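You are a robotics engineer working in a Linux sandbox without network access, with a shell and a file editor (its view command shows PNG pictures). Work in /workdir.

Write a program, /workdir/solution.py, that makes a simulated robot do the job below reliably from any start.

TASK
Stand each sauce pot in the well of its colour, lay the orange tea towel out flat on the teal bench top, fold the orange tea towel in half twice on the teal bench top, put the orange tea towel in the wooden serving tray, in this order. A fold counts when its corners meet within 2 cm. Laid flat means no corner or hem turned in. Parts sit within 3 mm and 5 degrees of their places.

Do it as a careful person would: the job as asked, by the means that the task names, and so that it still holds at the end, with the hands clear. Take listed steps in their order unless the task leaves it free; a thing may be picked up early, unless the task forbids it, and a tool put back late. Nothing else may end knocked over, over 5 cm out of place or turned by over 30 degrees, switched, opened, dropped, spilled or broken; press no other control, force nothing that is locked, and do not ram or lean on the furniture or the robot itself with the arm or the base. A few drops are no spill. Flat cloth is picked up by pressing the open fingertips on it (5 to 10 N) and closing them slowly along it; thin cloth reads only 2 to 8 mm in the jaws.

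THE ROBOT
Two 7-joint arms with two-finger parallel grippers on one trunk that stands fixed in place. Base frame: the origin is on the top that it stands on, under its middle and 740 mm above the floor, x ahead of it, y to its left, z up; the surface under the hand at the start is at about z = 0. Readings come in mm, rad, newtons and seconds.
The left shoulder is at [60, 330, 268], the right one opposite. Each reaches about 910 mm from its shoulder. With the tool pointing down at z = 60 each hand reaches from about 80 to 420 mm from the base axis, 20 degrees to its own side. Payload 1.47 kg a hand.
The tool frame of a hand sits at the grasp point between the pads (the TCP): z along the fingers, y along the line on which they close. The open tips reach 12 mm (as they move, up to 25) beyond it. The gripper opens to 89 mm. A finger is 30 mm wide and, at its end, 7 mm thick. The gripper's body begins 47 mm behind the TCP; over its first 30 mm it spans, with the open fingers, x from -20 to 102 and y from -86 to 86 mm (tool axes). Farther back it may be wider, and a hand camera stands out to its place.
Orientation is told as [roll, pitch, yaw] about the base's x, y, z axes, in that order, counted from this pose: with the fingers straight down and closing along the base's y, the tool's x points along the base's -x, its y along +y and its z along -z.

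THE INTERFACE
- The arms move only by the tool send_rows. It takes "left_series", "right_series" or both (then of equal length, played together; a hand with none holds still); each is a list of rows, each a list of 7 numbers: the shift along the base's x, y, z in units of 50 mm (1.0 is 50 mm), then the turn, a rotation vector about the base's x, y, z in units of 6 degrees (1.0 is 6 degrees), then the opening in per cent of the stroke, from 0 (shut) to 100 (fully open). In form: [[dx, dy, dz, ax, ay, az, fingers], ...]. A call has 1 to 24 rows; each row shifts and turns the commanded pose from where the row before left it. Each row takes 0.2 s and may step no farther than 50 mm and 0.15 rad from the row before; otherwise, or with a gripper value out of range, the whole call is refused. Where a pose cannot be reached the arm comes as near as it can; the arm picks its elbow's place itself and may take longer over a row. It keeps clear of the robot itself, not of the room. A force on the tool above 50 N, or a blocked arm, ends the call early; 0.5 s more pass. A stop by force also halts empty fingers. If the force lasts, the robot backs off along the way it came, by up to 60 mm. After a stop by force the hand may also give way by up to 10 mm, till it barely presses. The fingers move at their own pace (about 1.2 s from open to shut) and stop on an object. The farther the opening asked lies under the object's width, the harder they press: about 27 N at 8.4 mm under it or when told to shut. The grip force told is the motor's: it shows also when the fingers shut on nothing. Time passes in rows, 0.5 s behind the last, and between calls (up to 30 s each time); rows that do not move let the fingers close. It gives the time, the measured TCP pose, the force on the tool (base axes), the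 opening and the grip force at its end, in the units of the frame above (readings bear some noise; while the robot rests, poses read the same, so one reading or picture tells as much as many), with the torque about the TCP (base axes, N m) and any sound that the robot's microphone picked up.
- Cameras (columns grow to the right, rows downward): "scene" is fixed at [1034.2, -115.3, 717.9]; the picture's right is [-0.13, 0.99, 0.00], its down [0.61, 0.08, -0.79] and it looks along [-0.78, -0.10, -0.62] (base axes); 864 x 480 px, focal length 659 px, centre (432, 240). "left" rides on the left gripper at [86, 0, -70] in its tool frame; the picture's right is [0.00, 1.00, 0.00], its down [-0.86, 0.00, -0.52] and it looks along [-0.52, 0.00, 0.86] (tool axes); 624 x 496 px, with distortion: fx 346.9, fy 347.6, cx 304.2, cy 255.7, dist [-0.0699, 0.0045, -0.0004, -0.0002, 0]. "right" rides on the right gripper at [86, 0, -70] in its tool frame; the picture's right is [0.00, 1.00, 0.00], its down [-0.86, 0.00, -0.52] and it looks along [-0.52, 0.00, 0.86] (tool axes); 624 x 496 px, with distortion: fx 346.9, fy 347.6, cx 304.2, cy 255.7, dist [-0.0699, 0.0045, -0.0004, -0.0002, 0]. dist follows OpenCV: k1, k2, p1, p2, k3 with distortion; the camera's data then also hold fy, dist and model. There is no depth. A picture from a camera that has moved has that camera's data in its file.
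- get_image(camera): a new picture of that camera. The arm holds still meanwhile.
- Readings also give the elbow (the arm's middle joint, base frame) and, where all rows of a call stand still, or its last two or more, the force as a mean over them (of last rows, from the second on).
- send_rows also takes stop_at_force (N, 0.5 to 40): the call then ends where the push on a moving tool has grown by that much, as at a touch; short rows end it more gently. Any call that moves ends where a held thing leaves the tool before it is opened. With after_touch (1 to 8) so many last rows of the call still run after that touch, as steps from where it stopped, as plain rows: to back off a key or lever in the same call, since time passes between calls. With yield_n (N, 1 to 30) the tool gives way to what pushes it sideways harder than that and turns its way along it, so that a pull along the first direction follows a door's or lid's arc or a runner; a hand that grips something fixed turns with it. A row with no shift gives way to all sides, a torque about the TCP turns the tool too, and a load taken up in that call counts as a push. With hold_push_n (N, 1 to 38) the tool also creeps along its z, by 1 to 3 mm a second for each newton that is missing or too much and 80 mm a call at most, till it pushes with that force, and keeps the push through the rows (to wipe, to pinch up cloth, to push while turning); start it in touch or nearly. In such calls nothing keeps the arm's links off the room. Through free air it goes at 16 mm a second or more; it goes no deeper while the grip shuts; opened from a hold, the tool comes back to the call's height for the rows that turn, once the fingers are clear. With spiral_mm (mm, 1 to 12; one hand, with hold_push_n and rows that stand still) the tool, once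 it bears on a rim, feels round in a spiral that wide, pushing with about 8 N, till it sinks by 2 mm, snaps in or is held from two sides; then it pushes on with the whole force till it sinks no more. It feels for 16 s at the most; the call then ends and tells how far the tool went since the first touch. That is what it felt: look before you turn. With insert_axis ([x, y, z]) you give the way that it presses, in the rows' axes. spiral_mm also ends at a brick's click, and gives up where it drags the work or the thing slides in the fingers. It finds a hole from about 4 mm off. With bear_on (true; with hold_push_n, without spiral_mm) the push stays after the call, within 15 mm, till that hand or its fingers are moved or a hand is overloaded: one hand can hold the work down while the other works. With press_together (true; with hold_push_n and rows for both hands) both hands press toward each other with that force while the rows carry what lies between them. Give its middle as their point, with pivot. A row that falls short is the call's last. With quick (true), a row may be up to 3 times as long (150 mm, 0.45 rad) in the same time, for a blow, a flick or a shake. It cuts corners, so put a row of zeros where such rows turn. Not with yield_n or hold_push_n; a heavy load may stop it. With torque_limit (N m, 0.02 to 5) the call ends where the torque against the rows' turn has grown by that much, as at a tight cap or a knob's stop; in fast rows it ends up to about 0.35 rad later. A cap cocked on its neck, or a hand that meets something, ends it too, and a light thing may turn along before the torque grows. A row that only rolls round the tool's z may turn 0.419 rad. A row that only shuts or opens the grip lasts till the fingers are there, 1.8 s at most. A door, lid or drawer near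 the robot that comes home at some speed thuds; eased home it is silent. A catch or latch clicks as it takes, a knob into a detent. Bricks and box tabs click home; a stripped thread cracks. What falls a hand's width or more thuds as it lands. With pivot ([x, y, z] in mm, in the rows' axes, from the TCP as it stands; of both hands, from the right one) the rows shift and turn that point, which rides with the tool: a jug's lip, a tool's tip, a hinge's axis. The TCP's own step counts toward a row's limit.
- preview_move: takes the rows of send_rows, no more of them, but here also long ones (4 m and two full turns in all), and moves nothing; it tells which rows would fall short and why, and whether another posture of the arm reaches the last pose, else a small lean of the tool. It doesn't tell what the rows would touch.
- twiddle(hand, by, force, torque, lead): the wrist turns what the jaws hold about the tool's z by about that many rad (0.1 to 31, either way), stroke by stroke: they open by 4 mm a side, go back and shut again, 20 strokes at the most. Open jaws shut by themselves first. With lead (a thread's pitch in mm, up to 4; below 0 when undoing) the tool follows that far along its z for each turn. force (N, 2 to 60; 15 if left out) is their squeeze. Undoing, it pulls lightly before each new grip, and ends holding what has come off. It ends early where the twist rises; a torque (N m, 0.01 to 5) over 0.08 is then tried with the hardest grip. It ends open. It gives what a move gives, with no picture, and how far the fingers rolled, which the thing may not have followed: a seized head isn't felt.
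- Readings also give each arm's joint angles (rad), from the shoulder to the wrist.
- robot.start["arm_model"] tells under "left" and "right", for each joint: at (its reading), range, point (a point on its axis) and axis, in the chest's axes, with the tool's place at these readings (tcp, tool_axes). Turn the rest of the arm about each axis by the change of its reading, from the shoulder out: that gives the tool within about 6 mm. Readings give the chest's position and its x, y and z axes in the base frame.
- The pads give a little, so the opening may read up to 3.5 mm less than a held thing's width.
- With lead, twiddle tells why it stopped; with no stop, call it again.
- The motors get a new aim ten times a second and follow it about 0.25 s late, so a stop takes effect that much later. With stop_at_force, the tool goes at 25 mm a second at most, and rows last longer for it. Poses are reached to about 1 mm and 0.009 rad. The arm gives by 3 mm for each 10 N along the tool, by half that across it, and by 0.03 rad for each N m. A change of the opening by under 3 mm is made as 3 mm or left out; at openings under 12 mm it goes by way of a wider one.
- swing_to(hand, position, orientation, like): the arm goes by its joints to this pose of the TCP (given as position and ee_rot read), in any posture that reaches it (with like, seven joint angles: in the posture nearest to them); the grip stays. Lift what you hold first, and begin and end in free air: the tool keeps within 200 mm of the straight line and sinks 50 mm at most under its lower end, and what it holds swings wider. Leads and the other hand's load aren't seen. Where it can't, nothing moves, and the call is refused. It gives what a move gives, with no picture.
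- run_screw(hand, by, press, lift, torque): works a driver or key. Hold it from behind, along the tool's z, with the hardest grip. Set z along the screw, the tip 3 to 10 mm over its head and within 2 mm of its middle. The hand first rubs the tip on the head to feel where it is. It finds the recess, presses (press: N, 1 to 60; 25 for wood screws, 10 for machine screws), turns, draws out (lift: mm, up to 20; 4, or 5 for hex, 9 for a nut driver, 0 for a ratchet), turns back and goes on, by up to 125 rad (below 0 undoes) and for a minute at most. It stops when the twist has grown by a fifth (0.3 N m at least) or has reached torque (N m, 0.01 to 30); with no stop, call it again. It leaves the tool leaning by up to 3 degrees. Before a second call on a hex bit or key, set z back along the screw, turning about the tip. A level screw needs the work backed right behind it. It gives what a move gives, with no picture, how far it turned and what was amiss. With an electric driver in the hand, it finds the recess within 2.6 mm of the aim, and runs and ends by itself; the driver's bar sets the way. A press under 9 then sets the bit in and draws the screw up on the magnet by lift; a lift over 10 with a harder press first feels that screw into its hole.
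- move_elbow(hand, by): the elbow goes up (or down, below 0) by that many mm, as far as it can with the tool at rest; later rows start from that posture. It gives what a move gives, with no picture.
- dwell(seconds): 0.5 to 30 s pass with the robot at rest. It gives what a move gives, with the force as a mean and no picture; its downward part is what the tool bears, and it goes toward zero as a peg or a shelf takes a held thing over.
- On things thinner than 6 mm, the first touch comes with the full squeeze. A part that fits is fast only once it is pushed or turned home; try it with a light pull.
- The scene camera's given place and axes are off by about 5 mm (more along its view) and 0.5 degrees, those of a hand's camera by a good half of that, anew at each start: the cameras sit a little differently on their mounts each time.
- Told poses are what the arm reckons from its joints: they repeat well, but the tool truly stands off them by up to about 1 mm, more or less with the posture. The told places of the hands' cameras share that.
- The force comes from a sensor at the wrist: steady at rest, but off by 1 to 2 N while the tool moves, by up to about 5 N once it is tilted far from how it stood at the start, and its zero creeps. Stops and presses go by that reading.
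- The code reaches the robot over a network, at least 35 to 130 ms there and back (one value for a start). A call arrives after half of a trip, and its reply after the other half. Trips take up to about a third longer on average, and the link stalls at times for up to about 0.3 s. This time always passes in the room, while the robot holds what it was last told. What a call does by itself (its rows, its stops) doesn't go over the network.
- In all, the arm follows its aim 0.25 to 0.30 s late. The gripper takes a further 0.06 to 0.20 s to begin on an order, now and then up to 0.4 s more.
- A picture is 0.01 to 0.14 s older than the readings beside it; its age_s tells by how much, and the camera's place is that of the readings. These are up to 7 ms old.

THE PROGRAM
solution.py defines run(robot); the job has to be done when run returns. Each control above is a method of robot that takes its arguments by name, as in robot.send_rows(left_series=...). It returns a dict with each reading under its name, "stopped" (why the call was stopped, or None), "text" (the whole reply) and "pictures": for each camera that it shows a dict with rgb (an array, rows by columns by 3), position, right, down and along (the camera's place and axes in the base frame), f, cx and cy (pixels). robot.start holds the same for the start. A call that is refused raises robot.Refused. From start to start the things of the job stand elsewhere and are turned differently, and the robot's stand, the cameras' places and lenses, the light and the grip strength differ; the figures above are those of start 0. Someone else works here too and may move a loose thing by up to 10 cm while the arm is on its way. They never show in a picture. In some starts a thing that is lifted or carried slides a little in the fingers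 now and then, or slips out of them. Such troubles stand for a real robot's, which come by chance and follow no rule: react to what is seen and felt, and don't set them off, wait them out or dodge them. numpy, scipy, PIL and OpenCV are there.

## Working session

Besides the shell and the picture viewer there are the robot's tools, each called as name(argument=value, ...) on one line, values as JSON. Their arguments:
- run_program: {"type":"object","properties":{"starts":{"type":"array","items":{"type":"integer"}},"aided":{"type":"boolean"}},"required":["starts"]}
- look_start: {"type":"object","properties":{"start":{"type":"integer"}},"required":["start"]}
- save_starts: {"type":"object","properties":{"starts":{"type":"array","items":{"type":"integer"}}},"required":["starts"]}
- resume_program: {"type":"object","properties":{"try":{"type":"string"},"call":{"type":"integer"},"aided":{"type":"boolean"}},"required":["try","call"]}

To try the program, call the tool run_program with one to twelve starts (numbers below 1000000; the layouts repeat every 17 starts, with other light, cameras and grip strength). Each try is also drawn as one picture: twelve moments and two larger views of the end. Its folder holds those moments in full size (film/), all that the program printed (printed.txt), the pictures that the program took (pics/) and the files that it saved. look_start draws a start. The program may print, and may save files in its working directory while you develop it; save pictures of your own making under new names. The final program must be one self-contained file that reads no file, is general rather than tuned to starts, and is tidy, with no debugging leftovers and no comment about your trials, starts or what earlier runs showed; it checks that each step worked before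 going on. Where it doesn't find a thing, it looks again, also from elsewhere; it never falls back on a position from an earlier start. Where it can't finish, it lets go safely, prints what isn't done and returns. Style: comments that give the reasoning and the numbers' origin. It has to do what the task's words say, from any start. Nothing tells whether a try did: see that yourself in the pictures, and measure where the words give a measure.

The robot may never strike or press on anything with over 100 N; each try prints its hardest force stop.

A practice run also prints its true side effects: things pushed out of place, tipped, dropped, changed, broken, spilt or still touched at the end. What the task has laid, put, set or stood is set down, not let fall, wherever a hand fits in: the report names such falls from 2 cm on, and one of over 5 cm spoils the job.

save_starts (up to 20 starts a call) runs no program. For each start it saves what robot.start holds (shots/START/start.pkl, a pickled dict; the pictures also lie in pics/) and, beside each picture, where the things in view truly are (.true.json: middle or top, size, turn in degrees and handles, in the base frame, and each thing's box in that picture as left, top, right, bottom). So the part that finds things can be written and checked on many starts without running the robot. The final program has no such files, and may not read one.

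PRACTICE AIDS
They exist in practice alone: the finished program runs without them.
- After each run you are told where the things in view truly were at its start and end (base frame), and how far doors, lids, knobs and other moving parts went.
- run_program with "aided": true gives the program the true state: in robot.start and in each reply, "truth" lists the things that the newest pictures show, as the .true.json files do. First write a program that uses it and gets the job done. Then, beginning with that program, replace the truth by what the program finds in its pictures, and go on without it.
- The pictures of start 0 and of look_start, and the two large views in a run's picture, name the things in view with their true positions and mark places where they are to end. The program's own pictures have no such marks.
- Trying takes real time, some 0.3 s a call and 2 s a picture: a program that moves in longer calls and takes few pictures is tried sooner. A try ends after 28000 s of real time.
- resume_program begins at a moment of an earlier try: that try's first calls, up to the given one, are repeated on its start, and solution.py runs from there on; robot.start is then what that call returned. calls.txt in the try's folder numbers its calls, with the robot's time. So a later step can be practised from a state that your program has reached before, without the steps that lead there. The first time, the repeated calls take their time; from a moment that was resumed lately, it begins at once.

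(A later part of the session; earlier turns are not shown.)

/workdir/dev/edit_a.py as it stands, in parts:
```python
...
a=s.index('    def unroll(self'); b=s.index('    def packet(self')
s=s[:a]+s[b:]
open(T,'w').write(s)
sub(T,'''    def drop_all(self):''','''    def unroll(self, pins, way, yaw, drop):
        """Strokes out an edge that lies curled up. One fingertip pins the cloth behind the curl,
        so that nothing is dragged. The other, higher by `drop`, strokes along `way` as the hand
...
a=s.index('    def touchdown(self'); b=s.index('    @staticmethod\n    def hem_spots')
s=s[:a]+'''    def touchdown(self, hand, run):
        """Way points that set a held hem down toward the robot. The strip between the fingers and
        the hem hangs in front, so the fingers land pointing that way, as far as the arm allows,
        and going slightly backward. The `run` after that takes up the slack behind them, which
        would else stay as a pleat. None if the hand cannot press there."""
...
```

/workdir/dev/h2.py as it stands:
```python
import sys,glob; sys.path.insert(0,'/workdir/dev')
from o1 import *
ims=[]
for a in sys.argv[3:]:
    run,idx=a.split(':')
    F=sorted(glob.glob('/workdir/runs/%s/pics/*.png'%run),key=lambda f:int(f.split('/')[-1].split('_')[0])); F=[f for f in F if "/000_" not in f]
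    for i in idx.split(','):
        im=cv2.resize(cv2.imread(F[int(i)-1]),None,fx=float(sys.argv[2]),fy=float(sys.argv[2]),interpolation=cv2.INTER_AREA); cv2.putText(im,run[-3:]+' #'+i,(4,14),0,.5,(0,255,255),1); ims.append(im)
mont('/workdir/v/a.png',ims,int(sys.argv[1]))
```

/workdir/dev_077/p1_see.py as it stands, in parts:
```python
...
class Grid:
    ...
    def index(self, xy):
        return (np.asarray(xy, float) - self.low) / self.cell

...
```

```bash
cd /workdir; cut -c1-175 runs/082_start120/log.txt | sed -n '/^area/,$p' | grep -v "^  pinch\|^  tilt\|^  drag\|^STATE\|^  lay\|^  hem " | head -150
```

```text
area 1 [365,-241] 21.2 1.69
  pic #25 right t 200 (0.213 ([378,-236] 104 [227,161]) [91.9,62.9] [209,144] [74.8,10.6,23.7,7.0] 1) None
FLATTEN heap 200
  pic #26 right t 204 (0.143 ([409,-213] 109 [245,102]) [201,48] [243,96] [104,615,40,44] 0.63) None
  end right ([450,-334] [445,-311] True False) ([450,-329] [450,-303] True False)
  pic #27 left t 229 (0.171 ([339,-316] 51.8 [249,110]) [181,22] [235,105] [0.6,42.9,76.7,6.2] 0.609) None
  length 224
  pic #28 right t 240 (0.286 ([343,-364] 87 [312,165]) [78.8,62.5] [309,158] [4.7,23.4,1.6,5.5] 0.949) None
FLATTEN trailed 240
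  pic #29 right t 242 (0.294 ([344,-363] 89 [309,168]) [79.6,49.3] [309,162] [38.8,34.3,0.8,11.8] 0.81) None
  end right ([263,-327] [326,-321] True True) ([261,-328] [325,-321] True True)
  pic #30 left t 284 (0.0265 ([304,-419] 70.1 [113,48]) [87.5,22.6] [87.5,43.6] [206,1,360,2] 0.6) None
  length 94.4
  pic #31 right t 295 (0.209 ([331,-485] 150 [227,158]) [127,91] [224,139] [60.6,7.9,19.6,11.5] 0.775) None
  pic #32 right t 298 (0.199 ([333,-479] 150 [226,150]) [138,88] [222,132] [36.4,12.4,18.1,10.4] 0.82) None
FLATTEN trailed 298
BYSIDE [294,-540]
  pic #33 right t 302 (0.191 ([334,-470] 145 [226,145]) [132,45] [221,128] [33.5,0.1,6.8,11.0] 0.627) None
  end right ([288,-539] [298,-521] True False) ([305,-538] [314,-519] True False)
  pic #34 left t 328 (0.0273 ([300,-407] 49 [98.9,39.2]) [95.9,31.7] [95.9,38.4] [4098,113,37,75] 0.558) None
  length 83.2
  pic #35 right t 339 (0.209 ([362,-439] 8.11 [182,168]) [139,95] [178,163] [19.6,2.6,26.0,28.2] 1) None
  pic #36 right t 341 (0.198 ([363,-435] 8.69 [181,166]) [136,88] [171,159] [19.8,2.8,24.5,21.8] 0.974) None
FLATTEN trailed 341
  pic #37 right t 344 (0.191 ([365,-448] 7.72 [180,177]) [80,105] [179,175] [0.8,23.5,17.6,46.3] 0.691) None
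  end right ([403,-346] [400,-371] True False) ([407,-353] [404,-378] True False)
  pic #38 left t 375 (0.104 ([313,-366] 48 [224,78]) [147,36] [217,76] [85,49,1118,199] 0.548) None
  length 154
  pic #39 right t 386 (0.242 ([366,-407] 77.1 [235,148]) [187,58] [231,143] [1.4,11.5,0.4,21.3] 0.978) None
  pic #40 right t 388 (0.238 ([367,-405] 77.7 [236,147]) [188,35] [229,142] [12.2,10.5,1.6,18.4] 0.969) None
FLATTEN trailed 388
   swivel right 2.84 0.0328 0.552
  pic #41 right t 394 (0.211 ([379,-413] 81.5 [240,149]) [139,101] [230,141] [31.9,2.0,4.2,43.2] 0.672) None
  end right ([334,-284] [346,-304] True False) ([334,-291] [349,-311] True False)
  pic #42 left t 421 (0.165 ([307,-331] 47.9 [240,134]) [80.8,27.1] [221,129] [26.1,5.7,18.3,0.9] 0.624) None
  length 204
  pic #43 right t 431 (0.291 ([354,-375] 87.5 [283,154]) [190,65] [280,150] [16.8,9.7,29.8,41.2] 0.976) None
FLATTEN trailed 431
BYSIDE [283,-361]
  pic #44 right t 434 (0.244 ([341,-361] 94.6 [248,142]) [194,77] [230,140] [1.1,34.6,13.5,14.7] 0.538) None
  end right ([280,-302] [300,-301] True False) ([280,-296] [301,-294] True False)
  pic #45 left t 457 (0.245 ([320,-313] 48.5 [283,140]) [184,34] [233,138] [4.8,36.4,4.3,1.8] 0.715) None
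  length 254
  pic #46 left t 459 (0.154 ([339,-251] 177 [182,141]) [86.0,51.6] [163,140] [4.7,7.4,15.3,12.1] 0.716) None
  end left ([354,-183] [353,-210] True False) ([361,-182] [360,-208] True False)
  span 324 1 (2.6 2.6) 482
  pic #47 right t 498 (0.568 ([389,-254] 88.7 [338,245]) [252,126] [317,224] [9.7,1.4,14.6,4.8] 0.911) None
KEEP 1 False 498
  next ([268,-361] [287,-346] True False) 344 207
FLATTEN next 508
  span 390 -1 (2.6 12.5) 518
  pic #48 right t 540 (0.535 ([347,-337] 84.1 [458,231]) [85.3,38.3] [435,214] [4,144,47,62] 0.937) None
  pic #49 right t 542 (0.531 ([348,-334] 84.3 [462,230]) [86.5,34.0] [433,214] [3.8,1.1,36.1,57.9] 0.944) None
FLATTEN heap 542
   swivel right 2.71 0.0389 0.624
  pic #50 right t 548 (0.251 ([349,-280] 115 [386,113]) [276,28] [373,95] [1.6,27.6,25.2,13.5] 0.641) None
  end right ([257,-99] [271,-122] True False) ([266,-107] [276,-132] True False)
  pic #51 left t 575 (0.312 ([336,-279] 94.6 [347,147]) [206,33] [314,140] [3.8,36.6,28.1,10.0] 0.778) None
  length 332
  pic #52 left t 578 (0.139 ([328,-180] 93.4 [151,136]) [110,108] [141,133] [6.4,43.5,26.1,4.8] 0.753) None
  end left ([331,-105] [328,-128] True False) ([339,-104] [332,-159] True True)
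  span 387 -1 (2.3 2.6) 603
  pic #53 right t 618 (0.451 ([327,-263] 88.6 [429,198]) [83.3,31.1] [411,182] [1.1,0.4,0.5,19.1] 0.898) None
KEEP -1 False 618
  next ([422,-330] [373,-319] True True) 288 153
FLATTEN next 627
  span 291 1 (2.3 2.3) 634
  pic #54 right t 648 (0.455 ([453,-239] 89.4 [345,189]) [198,81] [341,189] [4.5,30.0,3.3,5.8] 0.612) None
  pic #55 right t 654 (0.453 ([465,-237] 86.2 [359,185]) [212,105] [355,184] [4.3,23.9,3.4,4.1] 0.604) None
  pic #56 right t 656 (0.454 ([465,-236] 86.2 [360,184]) [212,102] [355,183] [2.4,23.0,2.4,5.1] 0.6) None
FLATTEN heap 656
  pic #57 right t 661 (0.331 ([468,-239] 83.6 [346,172]) [187,38] [345,169] [39,418,37,3] 0.476) None
  end right ([365,-400] [405,-367] True True) ([366,-400] [409,-367] True True)
  pic #58 left t 692 (0.274 ([360,-275] 86.7 [337,136]) [215,28] [287,131] [1.7,7.5,46.5,6.0] 0.756) None
  length 329
  pic #59 left t 694 (0.125 ([365,-175] 89.7 [137,130]) [93.3,90.1] [134,125] [1.5,10.2,38.9,13.5] 0.746) None
  end left ([390,-108] [390,-129] True False) ([394,-107] [394,-127] True False)
  span 418 1 (3.6 2.3) 732
  pic #60 right t 746 (0.442 ([386,-316] 90 [445,188]) [72.6,31.9] [444,184] [7,966,10,4] 0.886) None
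KEEP 1 False 746
  next ([295,-378] [345,-371] True True) 336 167
FLATTEN next 761
  span 329 -1 (3.6 2.3) 768
  pic #61 right t 791 (0.375 ([304,-294] 110 [407,213]) [62.1,54.4] [400,187] [8.1,48.1,19.2,18.8] 0.984) None
  pic #62 right t 793 (0.373 ([305,-292] 110 [405,214]) [63.1,68.3] [393,190] [8.5,53.3,16.9,23.3] 0.968) None
FLATTEN heap 793
  pic #63 right t 796 (0.314 ([303,-281] 109 [380,191]) [79.7,68.0] [367,161] [67.8,14.2,98.1,3.0] 0.656) None
  end right ([338,-74] [320,-93] True False) ([337,-86] [316,-101] True False)
  pic #64 left t 818 (0.198 ([299,-319] 85.3 [301,113]) [168,28] [279,105] [59.0,10.3,4.7,50.1] 0.791) None
  length 289
  pic #65 left t 820 (0.0767 ([306,-228] 96.7 [141,108]) [49.9,24.9] [141,103] [26.4,0.5,11.2,8.9] 0.764) None
  end left ([264,-165] [268,-193] True False) ([273,-161] [276,-188] True False)
  span 441 -1 (2.6 4.3) 843
  pic #66 right t 857 (0.499 ([320,-328] 81.2 [448,202]) [222,29] [429,181] [230,2,6,47] 0.975) None
KEEP -1 False 857
  next ([383,-424] [364,-411] True False) 357 113
FLATTEN next 870
  span 332 1 (2.6 3.6) 877
  pic #67 right t 892 (0.226 ([498,-328] 84.3 [365,116]) [280,20] [327,107] [4.1,6.4,16.3,17.9] 0.607) None
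HAULBACK 0.226
  pic #68 right t 917 (0.208 ([346,-292] 171 [176,168]) [147,113] [168,168] [13.9,23.7,15.6,33.5] 0.977) None
FLATTEN heap 917
  pic #69 right t 921 (0.211 ([343,-293] 81.7 [175,174]) [117,124] [171,172] [29.1,3.3,30.3,12.3] 0.721) None
  end right ([259,-321] [313,-317] True True) ([253,-319] [310,-316] True True)
  pic #70 left t 946 (0.0181 ([311,-388] 48.8 [56.8,53.1]) [41.0,50.9] [43.0,53.0] [3.0,1.7,5.3,3.0] 0.713) None
  length 84.7
  pic #71 right t 957 (0.184 ([364,-452] 97.2 [204,135]) [153,96] [189,127] [24.9,1.0,5.3,3.6] 0.763) None
  pic #72 right t 959 (0.187 ([366,-454] 94.7 [206,137]) [152,96] [186,124] [32.1,0.4,4.2,9.4] 0.783) None
FLATTEN trailed 959
  pic #73 right t 963 (0.138 ([370,-453] 108 [213,110]) [163,53] [197,101] [61,160,13,3] 0.392) None
  end right ([298,-356] [311,-379] True False) ([305,-362] [317,-385] True False)
  pic #74 left t 995 (0.279 ([337,-247] 96 [377,129]) [225,28] [333,123] [10.0,92.0,0.6,0.7] 0.824) None
  length 380
  pic #75 left t 997 (0.0782 ([319,-131] 102 [134,119]) [49.9,33.0] [134,113] [18.4,45.8,1.4,49.6] 0.742) None
  end left ([312,-60] [318,-86] True False) ([319,-62] [322,-88] True False)
  span 443 1 (2.6 2.6) 1020
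  pic #76 right t 1034 (0.511 ([391,-316] 92.4 [436,188]) [239,29] [408,185] [6.8,22.3,6.2,1.5] 0.944) None
KEEP 1 False 1034
  next ([303,-392] [322,-381] True False) 363 158
FLATTEN next 1049
  span 329 -1 (2.6 2) 1055
  pic #77 right t 1079 (0.376 ([299,-302] 108 [458,176]) [81.4,41.5] [452,151] [0.9,71.8,62.9,7.7] 1) None
  pic #78 right t 1080 (0.376 ([300,-301] 108 [457,174]) [81.0,40.5] [451,151] [0.9,66.7,66.6,7.5] 1) None
FLATTEN heap 1080
   swivel right 1.96 0.0833 0.701
  pic #79 right t 1086 (0.227 ([290,-276] 97.3 [417,115]) [147,32] [410,96] [2.9,56.0,67.6,12.2] 0.582) None
  end right ([299,-62] [297,-88] True False) ([299,-65] [298,-92] True False)
  pic #80 left t 1116 (0.258 ([310,-313] 83.8 [314,131]) [230,36] [312,129] [9.3,21.1,1.5,18.7] 0.789) None
  length 290
  pic #81 left t 1118 (0.131 ([329,-221] 96.5 [143,138]) [90.2,98.9] [137,134] [19.8,22.1,5.6,21.8] 0.8) None
  end left ([295,-153] [301,-176] True False) ([319,-152] [316,-172] True False)
  span 360 -1 (4 3.6) 1157
  pic #82 right t 1174 (0.355 ([301,-250] 84 [451,137]) [317,33] [415,130] [11.8,11.0,4.1,88.1] 0.942) None
KEEP -1 False 1174
  next ([273,-469] [263,-444] True False) 383 2.14
  pic #83 right t 1181 (0.36 ([297,-253] 83.1 [446,144]) [307,33] [415,132] [17,13,7,120] 0.975) None
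FLATTEN heap 1181
  pic #84 right t 1186 (0.323 ([331,-227] 90.1 [358,167]) [44.9,49.4] [331,136] [5.8,12.8,8.4,45.9] 0.893) None
  end right ([245,-87] [300,-113] True True) ([247,-91] [271,-101] True False)
  pic #85 left t 1214 (0.124 ([348,-306] 97.3 [218,102]) [124,31] [199,91] [4.2,70.9,39.1,0.9] 0.742) None
  length 240
  pic #86 left t 1216 (0.128 ([361,-295] 124 [211,102]) [108,30] [200,99] [10,88,61,115] 0.722) None
  end left ([330,-198] [325,-221] True False) ([343,-193] [338,-215] True False)
  span 293 -1 (4.3 2.3) 1234
  pic #87 right t 1248 (0.408 ([343,-251] 93.1 [343,213]) [103,59] [314,207] [42.3,4.6,34.9,2.0] 0.94) None
KEEP -1 False 1248
  next ([447,-415] [408,-369] True True) 374 177
FLATTEN next 1257
  span 355 1 (4.3 2.3) 1264
  pic #88 right t 1278 (0.00619 ([541,-114] 88.5 [52.4,18.1]) [52.4,13.9] [52.4,14.8] [5.8,6.2,6.2,6.5] 0.517) None
```

```bash
cd /workdir; python3 dev/h2.py 3 1 082_start119:45,46,49,50,51,52; ls runs/082_start119/film | head -20
```

```text
00_0s.png
01_29s.png
02_62s.png
03_85s.png
04_113s.png
05_145s.png
06_193s.png
07_242s.png
08_308s.png
09_386s.png
10_504s.png
11_623s.png
```

View /workdir/v/a.png

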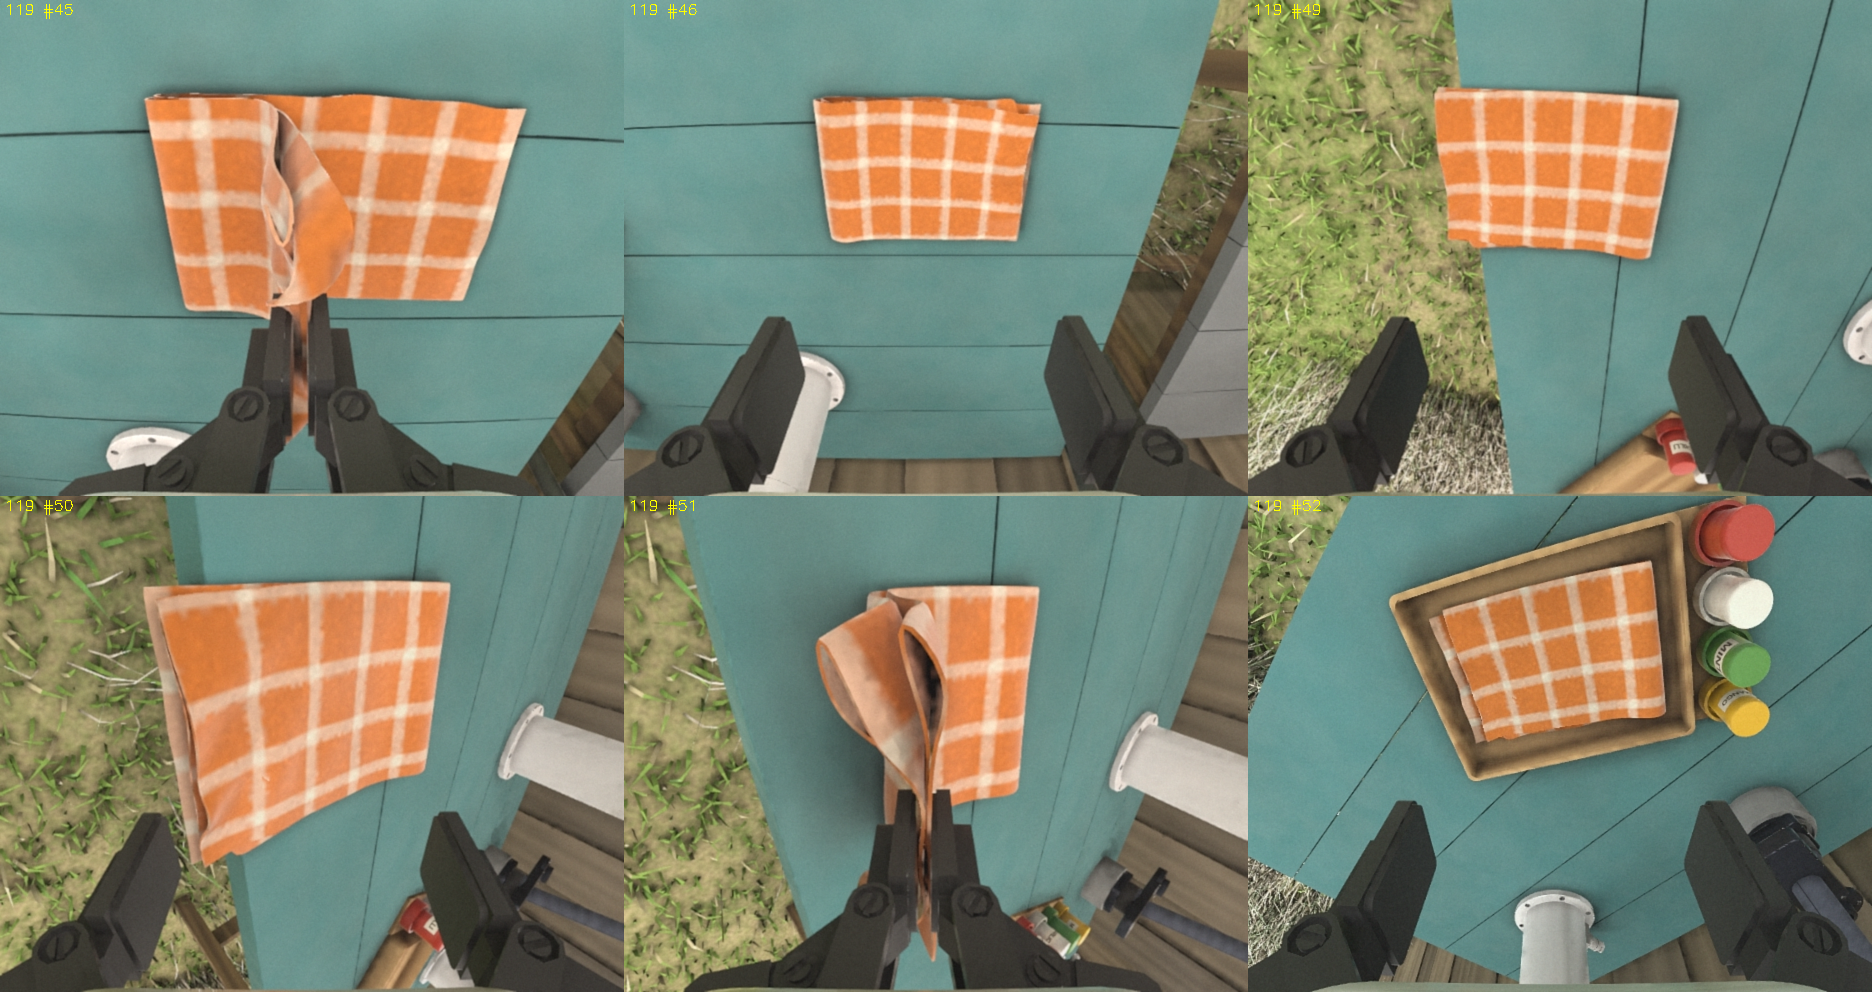

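```bash
cd /workdir; cat > dev/k1.py <<'EOF'
import re,json,glob,numpy as np
np.set_printoptions(precision=0,suppress=True)
F={119:[[338,148,12],[330,115,10],[332,134,22],[334,146,7]],121:[[198,203,9],[204,196,10],[204,197,17],[198,203,7]],127:[[284,141,9],[284,143,17],[273,148,17],[286,141,7]],128:[[197,421,15],[208,413,20],[210,414,26],[202,417,12]],132:[[109,214,13],[105,200,12],[111,202,23],[107,212,11]],134:[[376,197,9],[378,219,17],[378,199,23],[381,199,19]],135:[[331,117,12],[336,128,10],[334,129,20],[331,118,7]],125:[[324,67,20],[309,50,7],[311,49,14],[330,65,22]]}
def show(C,way):
    C=np.array(C,float); way=np.array(way)/np.linalg.norm(way); a=C[:,:2]@way; l=C[:,:2]@[-way[1],way[0]]
    return 'lag %s lat %s z %s sp %.0f'%(a.max()-a,l-l.mean(),C[:,2]-C[:,2].min(),max(np.linalg.norm(p-q) for p in C for q in C))
for d in sorted(glob.glob('runs/08[12]_*')+glob.glob('runs/07[789]_*')+glob.glob('runs/080_*')):
    try: L=open(d+'/log.txt').read().split('\n')
    except: continue
    land=[l for l in L if l.startswith('  landing')]
    if not land: continue
    s=int(d.split('start')[1]); way=json.loads(re.search(r'\[.*?\]',land[-1]).group())
    print(d[5:],land[-1][10:120], [l for l in L if l.startswith('CARRY')][-1].split()[3:11:1][0:1], re.search(r'\(.*\)',[l for l in L if l.startswith('CARRY')][-1]).group())
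    fold=[l for l in L if l.startswith('FOLD')]
    i=L.index(land[-1])
    sp=[l for l in L[:i] if l.startswith('SPREAD 3')]
    if sp and fold:
        v=[np.array(json.loads(x),float) for x in re.findall(r'(\[[^\[\]]*\])',fold[-1])][-2:]
        print('   fold ',show(json.loads(re.search(r'\[\[.*\]\]',sp[-1]).group()),v[1]-v[0]))
    for l in L[i-30:i]:
        if l.startswith(('  left','  scene')) and '[[' in l: print('   '+l[2:7],show(json.loads(re.search(r'\[\[.*?\]\]',l).group()),[1,0]))
    for l in L[i:]:
        if l.startswith(('  scene','END')) and '[[' in l: print('   L'+l[:7],show(json.loads(re.search(r'\[\[.*?\]\]',l).group()),way))
    if d[5:8]=='082' and s in F: print('   end  ',show(F[s],way))
EOF
python3 dev/k1.py 2>&1 | tail -120
```

```text
   fold  lag [ 0. 10. 12.  8.] lat [-2.  3.  3. -3.] z [1. 5. 7. 0.] sp 14
   scene lag [0. 3. 5. 2.] lat [-40.  34.  36. -32.] z [ 1. 19. 13.  0.] sp 77
   scene lag [5. 0. 2. 6.] lat [-8.  2.  5.  0.] z [1. 5. 9. 0.] sp 16
   scene lag [5. 0. 2. 6.] lat [-8.  2.  4.  0.] z [1. 5. 9. 0.] sp 15
   scene lag [4. 0. 0. 6.] lat [-8.  2.  4.  0.] z [1. 5. 7. 0.] sp 14
   scene lag [ 0.  9. 10.  7.] lat [-2.  3.  2. -3.] z [ 0.  9. 11.  0.] sp 15
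   scene lag [ 0.  9. 10.  6.] lat [-2.  3.  2. -4.] z [9. 3. 5. 0.] sp 12
   scene lag [ 0. 11. 14.  1.] lat [-2.  4.  4. -4.] z [12. 12. 15.  0.] sp 21
   left  lag [ 2. 18. 24.  0.] lat [ -3.   7.   8. -13.] z [13. 15. 19.  0.] sp 37
   scene lag [ 2. 13. 19.  0.] lat [-2.  3.  1. -3.] z [10.  1.  3.  0.] sp 20
   L  scene lag [ 3. 15. 21.  0.] lat [-2.  3. -0. -1.] z [10.  1.  2.  0.] sp 21
   L  scene lag [ 1.  9. 18.  0.] lat [-0.  4.  4. -7.] z [16. 10. 22.  0.] sp 30
   L  scene lag [0. 8. 9. 4.] lat [-3.  3.  1.  0.] z [14.  6.  8.  0.] sp 15
   LEND 628 lag [0. 8. 9. 4.] lat [-3.  3.  1.  0.] z [14.  6.  8.  0.] sp 15
081_start106 [0.48,0.88] (([267,-88,262] -78.1 [0.0,0.0]) ([353,70,47] -82.4 [0.0,20.0])) 90 ['right'] (42 42 48 48 48)
   fold  lag [0. 5. 3. 1.] lat [-1.  5. -1. -2.] z [2. 2. 7. 0.] sp 8
   scene lag [ 0. 17.  9.  2.] lat [-34.  22.  45. -33.] z [ 2. 45.  7.  0.] sp 80
   scene lag [5. 0. 5. 6.] lat [-3.  3.  2. -2.] z [ 2.  2. 11.  0.] sp 12
   scene lag [5. 0. 5. 6.] lat [-3.  3.  2. -2.] z [ 2.  1. 11.  0.] sp 12
   scene lag [6. 0. 6. 7.] lat [-2.  3.  1. -1.] z [2. 2. 7. 0.] sp 8
   scene lag [0. 6. 3. 2.] lat [-2.  4. -0. -2.] z [ 2.  4. 13.  0.] sp 13
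   scene lag [0. 6. 9. 2.] lat [-2.  4.  1. -3.] z [ 3.  0. 14.  1.] sp 15
   scene lag [ 2.  6. 10.  0.] lat [-2.  4.  1. -4.] z [ 7.  3. 16.  0.] sp 20
   left  lag [ 7.  9. 19.  0.] lat [  0.   2.   8. -10.] z [13.  8. 22.  0.] sp 34
   scene lag [ 8.  6. 27.  0.] lat [-1.  4.  1. -3.] z [7. 0. 5. 2.] sp 27
   L  scene lag [ 9.  8. 27.  0.] lat [-1.  4. -1. -3.] z [6. 0. 4. 1.] sp 28
   L  scene lag [ 0.  2. 17.  0.] lat [-2.  3.  0. -2.] z [ 7.  0. 13.  3.] sp 20
   L  scene lag [0. 9. 9. 1.] lat [-2.  3.  1. -3.] z [ 3.  3. 10.  0.] sp 13
   LEND 717 lag [0. 9. 9. 1.] lat [-2.  3.  1. -3.] z [ 3.  3. 10.  0.] sp 13
081_start107 [-0.07,-1.0] (([299,477,255] -77.4 [-9.6,-42.9]) ([291,313,47] -74 [0.0,-20.0])) 270 ['right'] (-48 -48 -48 -48 -48)
   fold  lag [ 0. 18.  4.  8.] lat [-4.  5. -2.  1.] z [ 0. 14. 12. 10.] sp 24
   scene lag [13.  9.  0. 12.] lat [-33.  35.  20. -22.] z [ 0.  6. 16. 15.] sp 68
   scene lag [5. 0. 5. 3.] lat [-9. 13. -3. -0.] z [ 0. 19. 16. 13.] sp 29
   scene lag [5. 0. 5. 3.] lat [-9. 12. -3.  0.] z [ 0. 20. 17. 14.] sp 29
   scene lag [8. 0. 6. 4.] lat [-8. 10. -4.  0.] z [ 0. 14. 12. 10.] sp 24
   scene lag [ 0. 16.  1.  4.] lat [-2.  4. -2. -0.] z [ 0. 26. 18. 15.] sp 31
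   scene lag [ 0. 20.  8. 10.] lat [-4.  4. -1.  0.] z [ 0. 10. 12.  7.] sp 24
   scene lag [ 0. 25. 13. 13.] lat [-5.  4.  1.  0.] z [ 0. 15. 18.  9.] sp 31
   left  lag [ 0. 43. 32. 23.] lat [-16.  10.   5.   1.] z [ 0. 27. 33. 22.] sp 57
   scene lag [ 0. 63. 35. 29.] lat [  0. -14.   8.   6.] z [28.  0. 33. 25.] sp 71
   L  scene lag [ 0. 53. 34. 34.] lat [-21.  12.   5.   4.] z [ 0. 24. 33. 22.] sp 67
   L  scene lag [ 0. 48. 29. 13.] lat [-5.  1.  2.  1.] z [ 1.  6. 12.  0.] sp 48
   L  scene lag [ 0. 23.  8.  6.] lat [-5.  8. -0. -2.] z [ 0. 14. 16. 14.] sp 30
081_start109 [0.96,-0.26] (([256,70,262] 10.8 [0.0,0.0]) ([437,21,45] 31.8 [0.0,-40.0])) 270 ['right'] (-42 -42 -48 -48 -48)
   fold  lag [0. 5. 2. 1.] lat [ 2.  1. -6.  3.] z [1. 4. 8. 0.] sp 12
   scene lag [1. 8. 6. 0.] lat [-36.  34.  36. -36.] z [ 5. 16.  8.  0.] sp 73
   scene lag [ 1.  3. 10.  0.] lat [-2.  2.  1. -1.] z [ 3.  6. 12.  0.] sp 16
   scene lag [ 1.  3. 10.  0.] lat [-2.  2.  1. -1.] z [ 3.  6. 11.  0.] sp 15
   scene lag [1. 2. 9. 0.] lat [-2.  3.  0. -1.] z [1. 4. 8. 0.] sp 12
   scene lag [0. 4. 2. 2.] lat [ 1.  0. -3.  2.] z [ 3.  9. 12.  0.] sp 13
   scene lag [0. 5. 6. 0.] lat [ 1.  0. -3.  2.] z [2. 5. 9. 0.] sp 12
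   scene lag [ 3.  9. 19.  0.] lat [ 1.  1. -4.  1.] z [ 7. 10. 21.  0.] sp 29
   left  lag [14. 21. 30.  0.] lat [ 4.  4.  1. -9.] z [21. 22. 30.  0.] sp 44
   scene lag [12. 17. 24.  0.] lat [ 2.  0. -4.  2.] z [3. 1. 2. 0.] sp 25
   L  scene lag [11. 16. 24.  0.] lat [ 2.  1. -3.  0.] z [4. 1. 3. 0.] sp 24
   L  scene lag [ 1.  7. 13.  0.] lat [ 1.  1. -2.  0.] z [ 5.  6. 14.  0.] sp 19
   L  scene lag [0. 8. 7. 1.] lat [ 1. -0. -2.  1.] z [1. 3. 6. 0.] sp 9
   LEND 637 lag [0. 8. 7. 1.] lat [ 1. -0. -2.  1.] z [1. 3. 6. 0.] sp 9
081_start112 [-0.98,0.19] (([360,179,262] 106 [0.0,0.0]) ([194,208,47] 122 [-6.3,-10.0])) 90.2 ['left'] (24 26 32 32 34)
   fold  lag [0. 8. 5. 4.] lat [-2.  3. -0. -0.] z [1. 5. 8. 0.] sp 10
   scene lag [ 2. 24. 28.  0.] lat [-41.  30.  49. -37.] z [ 1. 46. 16.  0.] sp 95
   scene lag [4. 0. 3. 3.] lat [-5.  3.  2. -1.] z [ 1.  6. 13.  0.] sp 14
   scene lag [4. 0. 3. 3.] lat [-5.  3.  2. -1.] z [ 1.  6. 11.  0.] sp 12
   scene lag [5. 0. 3. 3.] lat [-4.  4.  1. -0.] z [1. 5. 8. 0.] sp 10
   scene lag [1. 2. 0. 4.] lat [-2.  3.  1. -1.] z [ 0. 19. 21.  1.] sp 21
   scene lag [ 0. 10. 14.  2.] lat [-4.  4.  3. -3.] z [ 8.  9. 19.  0.] sp 23
   scene lag [ 0.  8. 18.  3.] lat [-10.   8.  10.  -8.] z [4. 0. 9. 0.] sp 27
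   left  lag [ 0. 11. 20.  3.] lat [-11.   9.  11.  -9.] z [5. 0. 6. 0.] sp 30
   scene lag [ 4. 17. 27.  0.] lat [-10.  12.  10. -12.] z [10.  0.  5.  3.] sp 36
   L  scene lag [ 0.  7. 17.  1.] lat [-6.  9.  6. -8.] z [11.  0.  4.  3.] sp 22
   L  scene lag [ 2.  1. 12.  0.] lat [-5.  8.  6. -8.] z [15.  0.  5.  6.] sp 20
   L  scene lag [ 2. 11.  9.  0.] lat [-4.  5.  4. -5.] z [10.  0.  3. 12.] sp 19
   LEND 732 lag [ 2. 11.  9.  0.] lat [-4.  5.  4. -5.] z [10.  0.  3. 12.] sp 19
081_start114 [-0.0,-1.0] (([346,294,262] -65.6 [-3.3,-7.3]) ([347,109,45] -57.1 [0.0,-40.0])) 270 ['right'] (-48 -48 -48 -48 -48)
   fold  lag [4. 0. 3. 3.] lat [ 6. -4. -5.  2.] z [ 4. 16. 15.  0.] sp 17
   scene lag [ 0. 19. 23.  4.] lat [-29.  14.  47. -31.] z [ 9. 35.  0.  4.] sp 80
   scene lag [ 0. 15. 12.  3.] lat [-2.  0.  2. -2.] z [ 4. 19. 20.  0.] sp 23
   scene lag [ 0. 14. 11.  3.] lat [-0.  0.  2. -2.] z [ 4. 19. 19.  0.] sp 22
   scene lag [ 0. 10. 11.  4.] lat [ 2. -2.  0.  0.] z [ 4. 16. 15.  0.] sp 17
   scene lag [6. 0. 4. 6.] lat [ 6. -4. -4.  3.] z [ 4. 14. 14.  0.] sp 17
   scene lag [2. 5. 7. 0.] lat [ 6. -2. -4.  0.] z [ 6. 20. 20.  0.] sp 22
   scene lag [2. 6. 7. 0.] lat [ 6. -2. -4.  1.] z [ 4. 20. 19.  0.] sp 21
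   left  lag [ 5. 26. 27.  0.] lat [  4.   4.   0. -10.] z [ 8. 24. 36.  0.] sp 46
   scene lag [ 6. 30. 31.  0.] lat [ 4.  2. -1. -5.] z [ 5.  7. 12.  0.] sp 33
   L  scene lag [12. 35. 36.  0.] lat [ 6.  0. -2. -4.] z [ 7. 11. 12.  0.] sp 38
   L  scene lag [ 9. 26. 27.  0.] lat [ 7.  1.  0. -8.] z [10. 26. 26.  0.] sp 38
   L  scene lag [ 1.  7. 11.  0.] lat [ 3. -3. -1.  0.] z [ 4. 13. 12.  0.] sp 16
   LEND 819 lag [ 1.  7. 11.  0.] lat [ 3. -3. -1.  0.] z [ 4. 13. 12.  0.] sp 16
081_start117 [-0.29,0.96] (([322,189,262] -46.2 [0.0,0.0]) ([272,349,47] -55.6 [-2.3,-10.0])) 90.2 ['right'] (42 42 48 48 48)
   fold  lag [0. 5. 7. 0.] lat [-2.  5. -3.  0.] z [ 1.  6. 17.  0.] sp 19
   scene lag [1. 6. 6. 0.] lat [-36.  40.  32. -36.] z [ 2. 28. 10.  0.] sp 80
   scene lag [ 5.  0. 10.  4.] lat [-4.  2.  7. -4.] z [ 2.  6. 20.  0.] sp 24
   scene lag [6. 0. 9. 5.] lat [-5.  2.  7. -4.] z [ 2.  7. 20.  0.] sp 23
   scene lag [6. 0. 8. 4.] lat [-3.  2.  4. -3.] z [ 1.  6. 17.  0.] sp 19
   scene lag [0. 3. 3. 2.] lat [-1.  5. -3. -0.] z [ 4. 21. 29.  0.] sp 29
   scene lag [ 1.  7. 15.  0.] lat [-2.  5. -0. -2.] z [ 8.  8. 18.  0.] sp 24
   scene lag [ 6. 11. 18.  0.] lat [-1.  5.  0. -4.] z [13. 11. 20.  0.] sp 27
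   left  lag [10. 32. 34.  0.] lat [  1.  12.   6. -20.] z [20. 29. 34.  0.] sp 55
   scene lag [20. 32. 45.  0.] lat [ 1.  8. -3. -5.] z [7. 0. 1. 1.] sp 45
   L  scene lag [15. 28. 42.  0.] lat [ 1.  7. -3. -5.] z [6. 0. 2. 1.] sp 42
   L  scene lag [12. 16. 41.  0.] lat [ 1.  6. -6. -1.] z [12.  6.  0.  8.] sp 42
   L  scene lag [ 0. 10. 21.  1.] lat [-1.  3. -3.  1.] z [ 1.  7. 22.  0.] sp 30
   LEND 700 lag [ 0. 10. 21.  1.] lat [-1.  3. -3.  1.] z [ 1.  7. 22.  0.] sp 30
082_start119 [0.54,0.84] (([274,-57,258] -84.3 [0.0,0.0]) ([369,93,45] -86.2 [0.0,40.0])) 90.2 ['right'] (40 40 48 48 48)
   end   lag [ 0. 32. 15.  4.] lat [ 3. -8.  0.  5.] z [ 5.  3. 15.  0.] sp 34
082_start121 [-0.76,0.65] (([392,125,260] -4.09 [0.0,0.0]) ([264,233,47] -20.3 [0.0,10.0])) 90 ['right'] (42 42 48 48 48)
   end   lag [0. 9. 8. 0.] lat [-1.  1.  0. -1.] z [ 2.  3. 10.  0.] sp 13
082_start125 [-0.44,-0.9] (([346,266,260] 89.4 [-0.05,4.0]) ([271,114,47] 89.1 [0.0,20.0])) 89.8 ['right'] (42 42 48 48 48)
   end   lag [22.  0.  0. 23.] lat [ 1. -5. -3.  7.] z [13.  0.  7. 15.] sp 30
082_start127 [-0.35,-0.94] (([287,342,259] 88.3 [-0.4,12.0]) ([226,179,45] 87.7 [0.0,40.0])) 90.1 ['right'] (42 42 48 48 48)
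   end   lag [0. 2. 3. 1.] lat [  3.   2. -10.   5.] z [ 2. 10. 10.  0.] sp 18
082_start128 [-0.71,0.71] (([380,330,252] 44.9 [0.0,0.0]) ([259,451,45] 13.5 [0.0,40.0])) 90.2 ['left'] (34 34 42 42 42)
   end   lag [ 0. 13. 14.  6.] lat [ 2. -0. -2.  1.] z [ 3.  8. 14.  0.] sp 18
082_start129 [0.98,-0.18] (([166,206,238] -50.8 [20.2,24.8]) ([316,186,45] -71.1 [0.0,40.0])) 90.2 ['left'] (24 24 32 32 34)
082_start132 [0.02,1.0] (([166,4,262] -73.5 [0.0,0.0]) ([168,170,46] -78.8 [0.0,0.0])) 89.9 ['right'] (48 48 48 48 48)
   end   lag [ 0. 14. 12.  2.] lat [-1.  3. -3.  1.] z [ 2.  1. 12.  0.] sp 16
082_start134 [0.27,-0.96] (([266,373,252] -57.8 [-25.6,-40.6]) ([320,217,45] -48.7 [0.0,-40.0])) 270 ['right'] (-42 -42 -48 -48 -48)
   end   lag [ 0. 21.  1.  1.] lat [-4.  4. -1.  1.] z [ 0.  8. 14. 10.] sp 23
082_start135 [-0.06,-1.0] (([280,321,260] -74.8 [-2.1,-7.7]) ([271,152,47] -69.9 [0.0,-20.0])) 270 ['right'] (-42 -42 -48 -48 -48)
   end   lag [ 0. 11. 12.  1.] lat [-2.  3.  1. -2.] z [ 5.  3. 13.  0.] sp 17
```

```bash
cd /workdir; sed -n '/^area/,$p' runs/082_start125/log.txt | grep -v "^  tilt\|^STATE\|^  lay\|^  hem \|swivel" | cut -c1-150 | sed -n '12,75p'; python3 dev/sm.py 074 2>/dev/null | grep area | cut -c1-260; python3 dev/sm.py 077 | grep area | cut -c1-260;  python3 dev/sm.py 081 | grep area | cut -c1-260
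```

```text
  span 392 1 (3.5 2.3) 773
  pic #130 right t 787 (0.516 ([498,-395] 67 [395,247]) [68.3,38.2] [387,241] [4.8,9.5,69.9,1.2] 0.593) None
KEEP 1 False 787
  next ([314,-521] [366,-495] True True) 369 184
  pinch ((right [367,-496,2] 65.7 2.3)) 801
FLATTEN next 802
  span 336 -1 (3.5 2.3) 808
  drag 35
  pic #131 right t 830 (0.799 ([327,-381] 90.8 [406,241]) [373,225] [399,239] [7.1,4.2,0.2,2.0] 1) None
TIDY drag True [-1.0,-0.01] 42 (72) 830
TIDY drag True [1.0,0.01] 42 (92) 830
  drag 27
  pic #133 right t 848 (0.869 ([335,-383] 89.8 [401,264]) [386,246] [401,260] [6.0,4.1,8.8,9.6] 1) None
TIDY drag True [-1.0,0.0] 20.5 (70.5) 848
TIDY drag True [1.0,-0.0] 20.5 (70.5) 848
  drag 45.5
  pic #135 right t 867 (0.921 ([368,-384] 88.7 [394,281]) [387,258] [392,281] [5.7,4.3,6.7,5.3] 1) None
TIDY drag False [-0.02,-1.0] 0.921 (50.9) 867
  drag 50.9
  pic #137 right t 884 (0.921 ([366,-423] 89.3 [398,280]) [394,252] [396,278] [6.7,3.7,7.0,5.2] 1) None
FLATTEN hem 884
  pinch ((right [459,-574,1] 92.1 2.3) (left [446,-273,3] 91.9 5.2)) 896
  span 305 1 (2.3 2) 904
  pic #139 right t 919 (0.701 ([444,-354] 90 [405,208]) [377,178] [400,207] [10.2,20.4,6.3,2.0] 0.612) None
  pic #140 right t 926 (0.725 ([443,-356] 90 [400,208]) [395,204] [400,208] [11.4,3.7,6.3,1.9] 0.671) None
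  pic #141 right t 927 (0.723 ([444,-355] 90 [402,208]) [394,202] [399,207] [10.9,3.2,6.0,1.9] 0.671) None
FLATTEN hem 927
  pinch ((right [381,-506,2] 90 2.3) (left [380,-202,1] 90.4 2.3)) 939
  span 304 -1 (2.3 2.3) 945
  drag 35
  pic #143 right t 966 (0.754 ([345,-356] 90.9 [403,221]) [396,212] [399,215] [5.5,2.4,0.9,3.8] 1) None
TIDY drag True [-1.0,-0.02] 55.9 (100) 966
  drag 20
  pic #145 right t 984 (0.75 ([330,-357] 90.6 [401,220]) [394,212] [399,213] [4.81,2.99,0.99,2.44] 1) None
TIDY drag True [1.0,0.01] 56 (100) 984
  drag 65
  pic #147 right t 1004 (0.75 ([388,-356] 90.1 [401,217]) [394,211] [400,215] [4.14,2.79,1.5,2.9] 1) None
FLATTEN hem 1004
  pinch ((right [321,-507,3] 90 0.9) (left [318,-204,3] 90.2 2.9)) 1015
  pic #149 right t 1025 (0.739 ([391,-357] 90 [402,217]) [396,203] [400,214] [7.1,2.3,1.3,2.3] 1) None
FLATTEN hem 1025
  pinch ((right [456,-505,2] 90.4 2.3) (left [454,-203,1] 90.3 2)) 1042
  span 315 1 (2 2.3) 1049
  pic #151 right t 1063 (0.715 ([443,-364] 90 [405,210]) [391,181] [401,208] [10.3,9.9,3.5,1.4] 0.611) None
  pic #152 right t 1069 (0.727 ([444,-366] 90 [399,208]) [394,202] [399,207] [11.1,1.4,4.8,1.9] 0.669) None
  pic #153 right t 1070 (0.726 ([444,-365] 90 [400,207]) [395,202] [400,207] [11.3,2.5,4.5,1.6] 0.671) None
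FLATTEN hem 1070
  pinch ((right [384,-515,2] 90.4 2.9) (left [380,-211,1] 90.5 2.3)) 1091
  span 306 -1 (2.3 2.9) 1097
  drag 35
  pic #155 right t 1120 (0.749 ([343,-355] 91.4 [403,220]) [396,210] [399,213] [4.07,2.82,0.9,1.86] 1) None
TIDY drag True [-1.0,-0.02] 57.3 (100) 1120
  drag 20
  pic #157 right t 1137 (0.75 ([328,-354] 91.4 [402,220]) [393,212] [399,215] [4.55,3.41,1.84,1.99] 1) None
TIDY drag True [1.0,0.02] 56.4 (100) 1137
  drag 75
  pic #159 right t 1156 (0.75 ([395,-354] 91.7 [404,216]) [393,210] [401,214] [6.4,4.6,0.3,3.4] 1) None
FLATTEN heap 1156
  pic #160 right t 1161 (0.555 ([398,-361] 90.8 [403,216]) [198,107] [397,216] [3,271,3,1] 0.547) None
  end right ([281,-159] [325,-197] True True) ([289,-164] [329,-200] True True)
  pinch ((right [330,-200,3] 317 2.3)) 1168
  pinch ((right [331,-200,2] 318 4.9)) 1180
  pic #161 left t 1197 (0.265 ([336,-420] 86.5 [270,160]) [141,37] [254,158] [17.3,1.2,7.0,9.7] 0.763) None
  length 279
68 (0) area[384,-399]|.18H|.23T-|.76L+<35,35/12>|.64L-<15,35/0>|.93d|.98L+<35,35/0>|.84d|.86d
72 (4) area[373,-384]|.16H|.30T|.29T|.25T|.33T|.39L+<35,35/12>|.36H-(.47)K+<35,35/0>|.31H|.34L+<35,35/0>|.78d|.80?d|.81L-<25,35/0>|.84d|.86d|.90d|.93d|.93?d|.93d|.95c|.96Lo-|.85d|.85d|.85L+<35,35/12>|.81d|.93d|.94d|.97c|.98Lo+ GIVEUP time 1176
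73 (5) ~area[328,-234]|.27H-(.56)K+<35,15/12>|.81d|.88????c|.88?L-<35,35/12>|.80?d|.88???d|.90d|.91c|.91?L+<35,15/12>Z|.81d|.85????L-<35,35/0>|.89?????d|.91d|.91c|.91c|.93??L+<35,25/0>|.78?????L-<35,35/0>|.85?????d|.90d|.90c|.91?H|.28T-(.57)|.58H-(.55v)+(.50)K
74 (6) !~~~area[358,-348]|.23H|.31T-(.51)|.53L+<35,35/12>|.67L|.69L+<35,35/12>|.72d|.88L|.82L+<35,35/0>
77 (9) area[358,-256]|.23H|.31T-(.61)|.62H|.31T|.32T-(.48)|.50L+<35,35/0>|.57H|.41T~-(.58v)+(.51)K-<35,35/0>|.91d|.93d|.95??d|.96d|.98c
78 (10) area[358,-370]|.26H|.35T|.39T|.39T|.32T|.36T|.33T|.41T|.48T-(.48)K+<35,35/0>|.74d|.78L|.76H-(.52)K+<35,35/0>|.81d|.83d|.87d|.88d|.88L-<35,35/0>|.85d|.85d|.86L+<35,35/0>|.77d|.83d|.84d|.84L+<35,35/12> GIVEUP time 1203
79 (11) area[369,25]|.20H|.32T-(.55v)+(.50)K-<35,35/12>|.90d|.95d|.97L+|.33H-(.57)|.58L+|.35H|.37T|.36T-(.52)|.54L+|.24H|.44T-(.53)|.54H-(.54)K+|.29H-(.54)K+<35,35/12>|.42L+ GIVEUP time 1174
80 (12) area[317,-260]|.25H|.28T-(.49)|.52H-(.53)K+<35,25/12>|.70L-<35,35/0>|.93?d|.94????L+<35,25/12>|.72d|.72L-<35,35/12>|.72?d|.72L+<35,25/12>|.71L-<35,35/0>|.94?c|.94d|.94H-(.54)K+<35,25/0>|.80d|.85d|.87d|.89L-<35,35/12>|.72?d|.71L+<35,25/12>|.72L-<35,35/1
81 (13) area[313,-319]|.25H|.37T|.41T-(.53)K+<35,35/0>|.69H|.31H-(.48)K+<35,35/12>|.37H-(.51v)+(.50)K-<35,35/0>|.96d|.99c|.99c
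83 (15) ~area[362,-352]|.20H~|.30H-(.48)K+<35,35/0>|.45H|.28T|.31T|.24L+<35,35/12>|.29H-(.53)K+<35,35/0>|.91d|.93d|.93d|.93d|.93d|.93d|.94c|.95L-<35,35/0>|.94d
84 (16) area[354,-356]|.21H+(.47)K-<35,35/45>|.69L+|.73L-<35,35/45>|.90d|.92d|.96d
85 (0) area[384,-403]|.17H|.28T+(.48)K-<15,35/45>|.76L+|.77L|.72d|.88d|.97?d
86 (1) area[358,-260]|.21H+(.54)K-<35,35/45>|.86d|.92d|.95d|.95d
87 (2) area[369,-364]|.23H+(.52)K-<25,35/45>|.88d|.88d|.90L+|.71L-<25,35/45>|.80d|.83d|.96d
88 (3) area[365,-367]|.25H+(.53)K-<25,35/45>|.91d|.93d|.94d|.95d
90 (5) area[328,-242]|.27H+(.47)K-<35,35/45>|.40H+(.30)K-<35,35/45>|.35H+(.51)K-<35,35/45>|.39H+(.41)K-<35,35/45>|.38H+(.41)K-<35,35/45>|.41H+(.44)K-<35,35/45>|.34H+(.35)K-<35,35/45>|.34H+(.48)K-<35,35/45>|.40H+(.49)K-<35,35/45> GIVEUP time 1278
91 (6) area[358,-352]|.23H|.24T+(.49)K-<35,35/45>|.88d|.92d
93 (8) ZZZZ!area[369,-381]|.26H+(.48)K-<25,35/45>|.79L-<25,35/45>|.70L+|.60L-<25,35/45>|.86d|.88d|.89L+|.70L-<25,35/45>|.84d|.91d|.92d|.96c
94 (9) area[365,-256]|.22H+(.52)K-<35,35/45>|.89d|.96d
96 (11) area[372,-208]|.19H|.29T+(.51)K-<35,0/45>|.86?d|.93???d|.93d|.94c|.95c|.95d|.95?L+|.78L-<35,0/45>|.92d|.96d|.99c|1.00d|1.00c|1.00Lo-|.99c
97 (12) area[325,-256]|.26H+(.42)|.46H|.30T+(.47)K-<35,35/45>|.65L+|.75L~|.73d|.89d|.96d|.95c|.96Lo-~|.84?d|.83d|.84L+|.73L-<35,35/45>|.88????d|.93?c|.93?H+(.52)K-<35,35/45>|.87????d|.94c|.94Lo-~|.82d|.82d|.83L+|.77L-<35,35/45>|.86?d GIVEUP time 1171
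98 (13) area[306,-319]|.25H+(.34)K-<35,35/45>|.71L+|.69L-<35,0/45>|.93d
104 (2) area[365,-348]|.23H+(.53)K-<35,35/45>
105 (3) area[361,-366]|.26H+(.47)K-<35,35/45>|.94d|.96d
106 (4) ~area[380,-396]|.16H|.29T+(.52)K-<15,35/45>|.76L+|.71L-<15,35/45>|.79d|.91d
107 (5) area[332,-223]|.27H+(.36)K-<35,35/45>|.44H-(.52)K+|.64L-<35,<35,35/30>|.79?d|.85???d
109 (7) area[369,-373]|.25H+(.47)K-<25,35/45>|.88L+|.70L-<25,35/45>|.82d|.88d
112 (10) area[362,-369]|.26H+(.48)K-<35,35/45>|.92d|.93d|.94d|.94d|.94?L-<25,35/45>|.81?d
113 (11) ~area[362,-13]|.19H+(.26)|.30H+(.24)|.29H+(.20)|.24H+(.25)|.30H+(.37)K-<35,0/45>|.65L-<35,35/45>|.86d|.97c|.98c GIVEUP Traceback (most recent call last)area[362,-13]
114 (12) area[325,-252]|.26H+(.39)K-<35,35/45>|.50H-(.33)|.34H-(.53)K+|.70L-<35,35/45>|.86?d|.92???d
115 (13) area[309,-316]|.25H+(.37)K-<35,35/45>|.46H-(.46)K+|.72L-<35,35/45>|.93d|.92d|.97d|.96c|.97d
116 (14) ~area[358,-365]|.19H+(.53)~K-<35,35/45>|.40H-(.55)K+|.76L-<35,35/45>
117 (15) ~area[357,-356]|.21H+(.46)K-<35,35/45>|.70L+|.63L-<35,35/45>|.92d|.94d
118 (16)  GIVEUP Traceback (most recent call last)area[354,-352]|.20H+(.32)|.36H+(.52)K-<35,35/45>|.47H-(.30)|.31H-(.51)K+ GIVEUP Traceback (most recent call last) (384) GIVEUP Traceback (most recent call last) 952
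```

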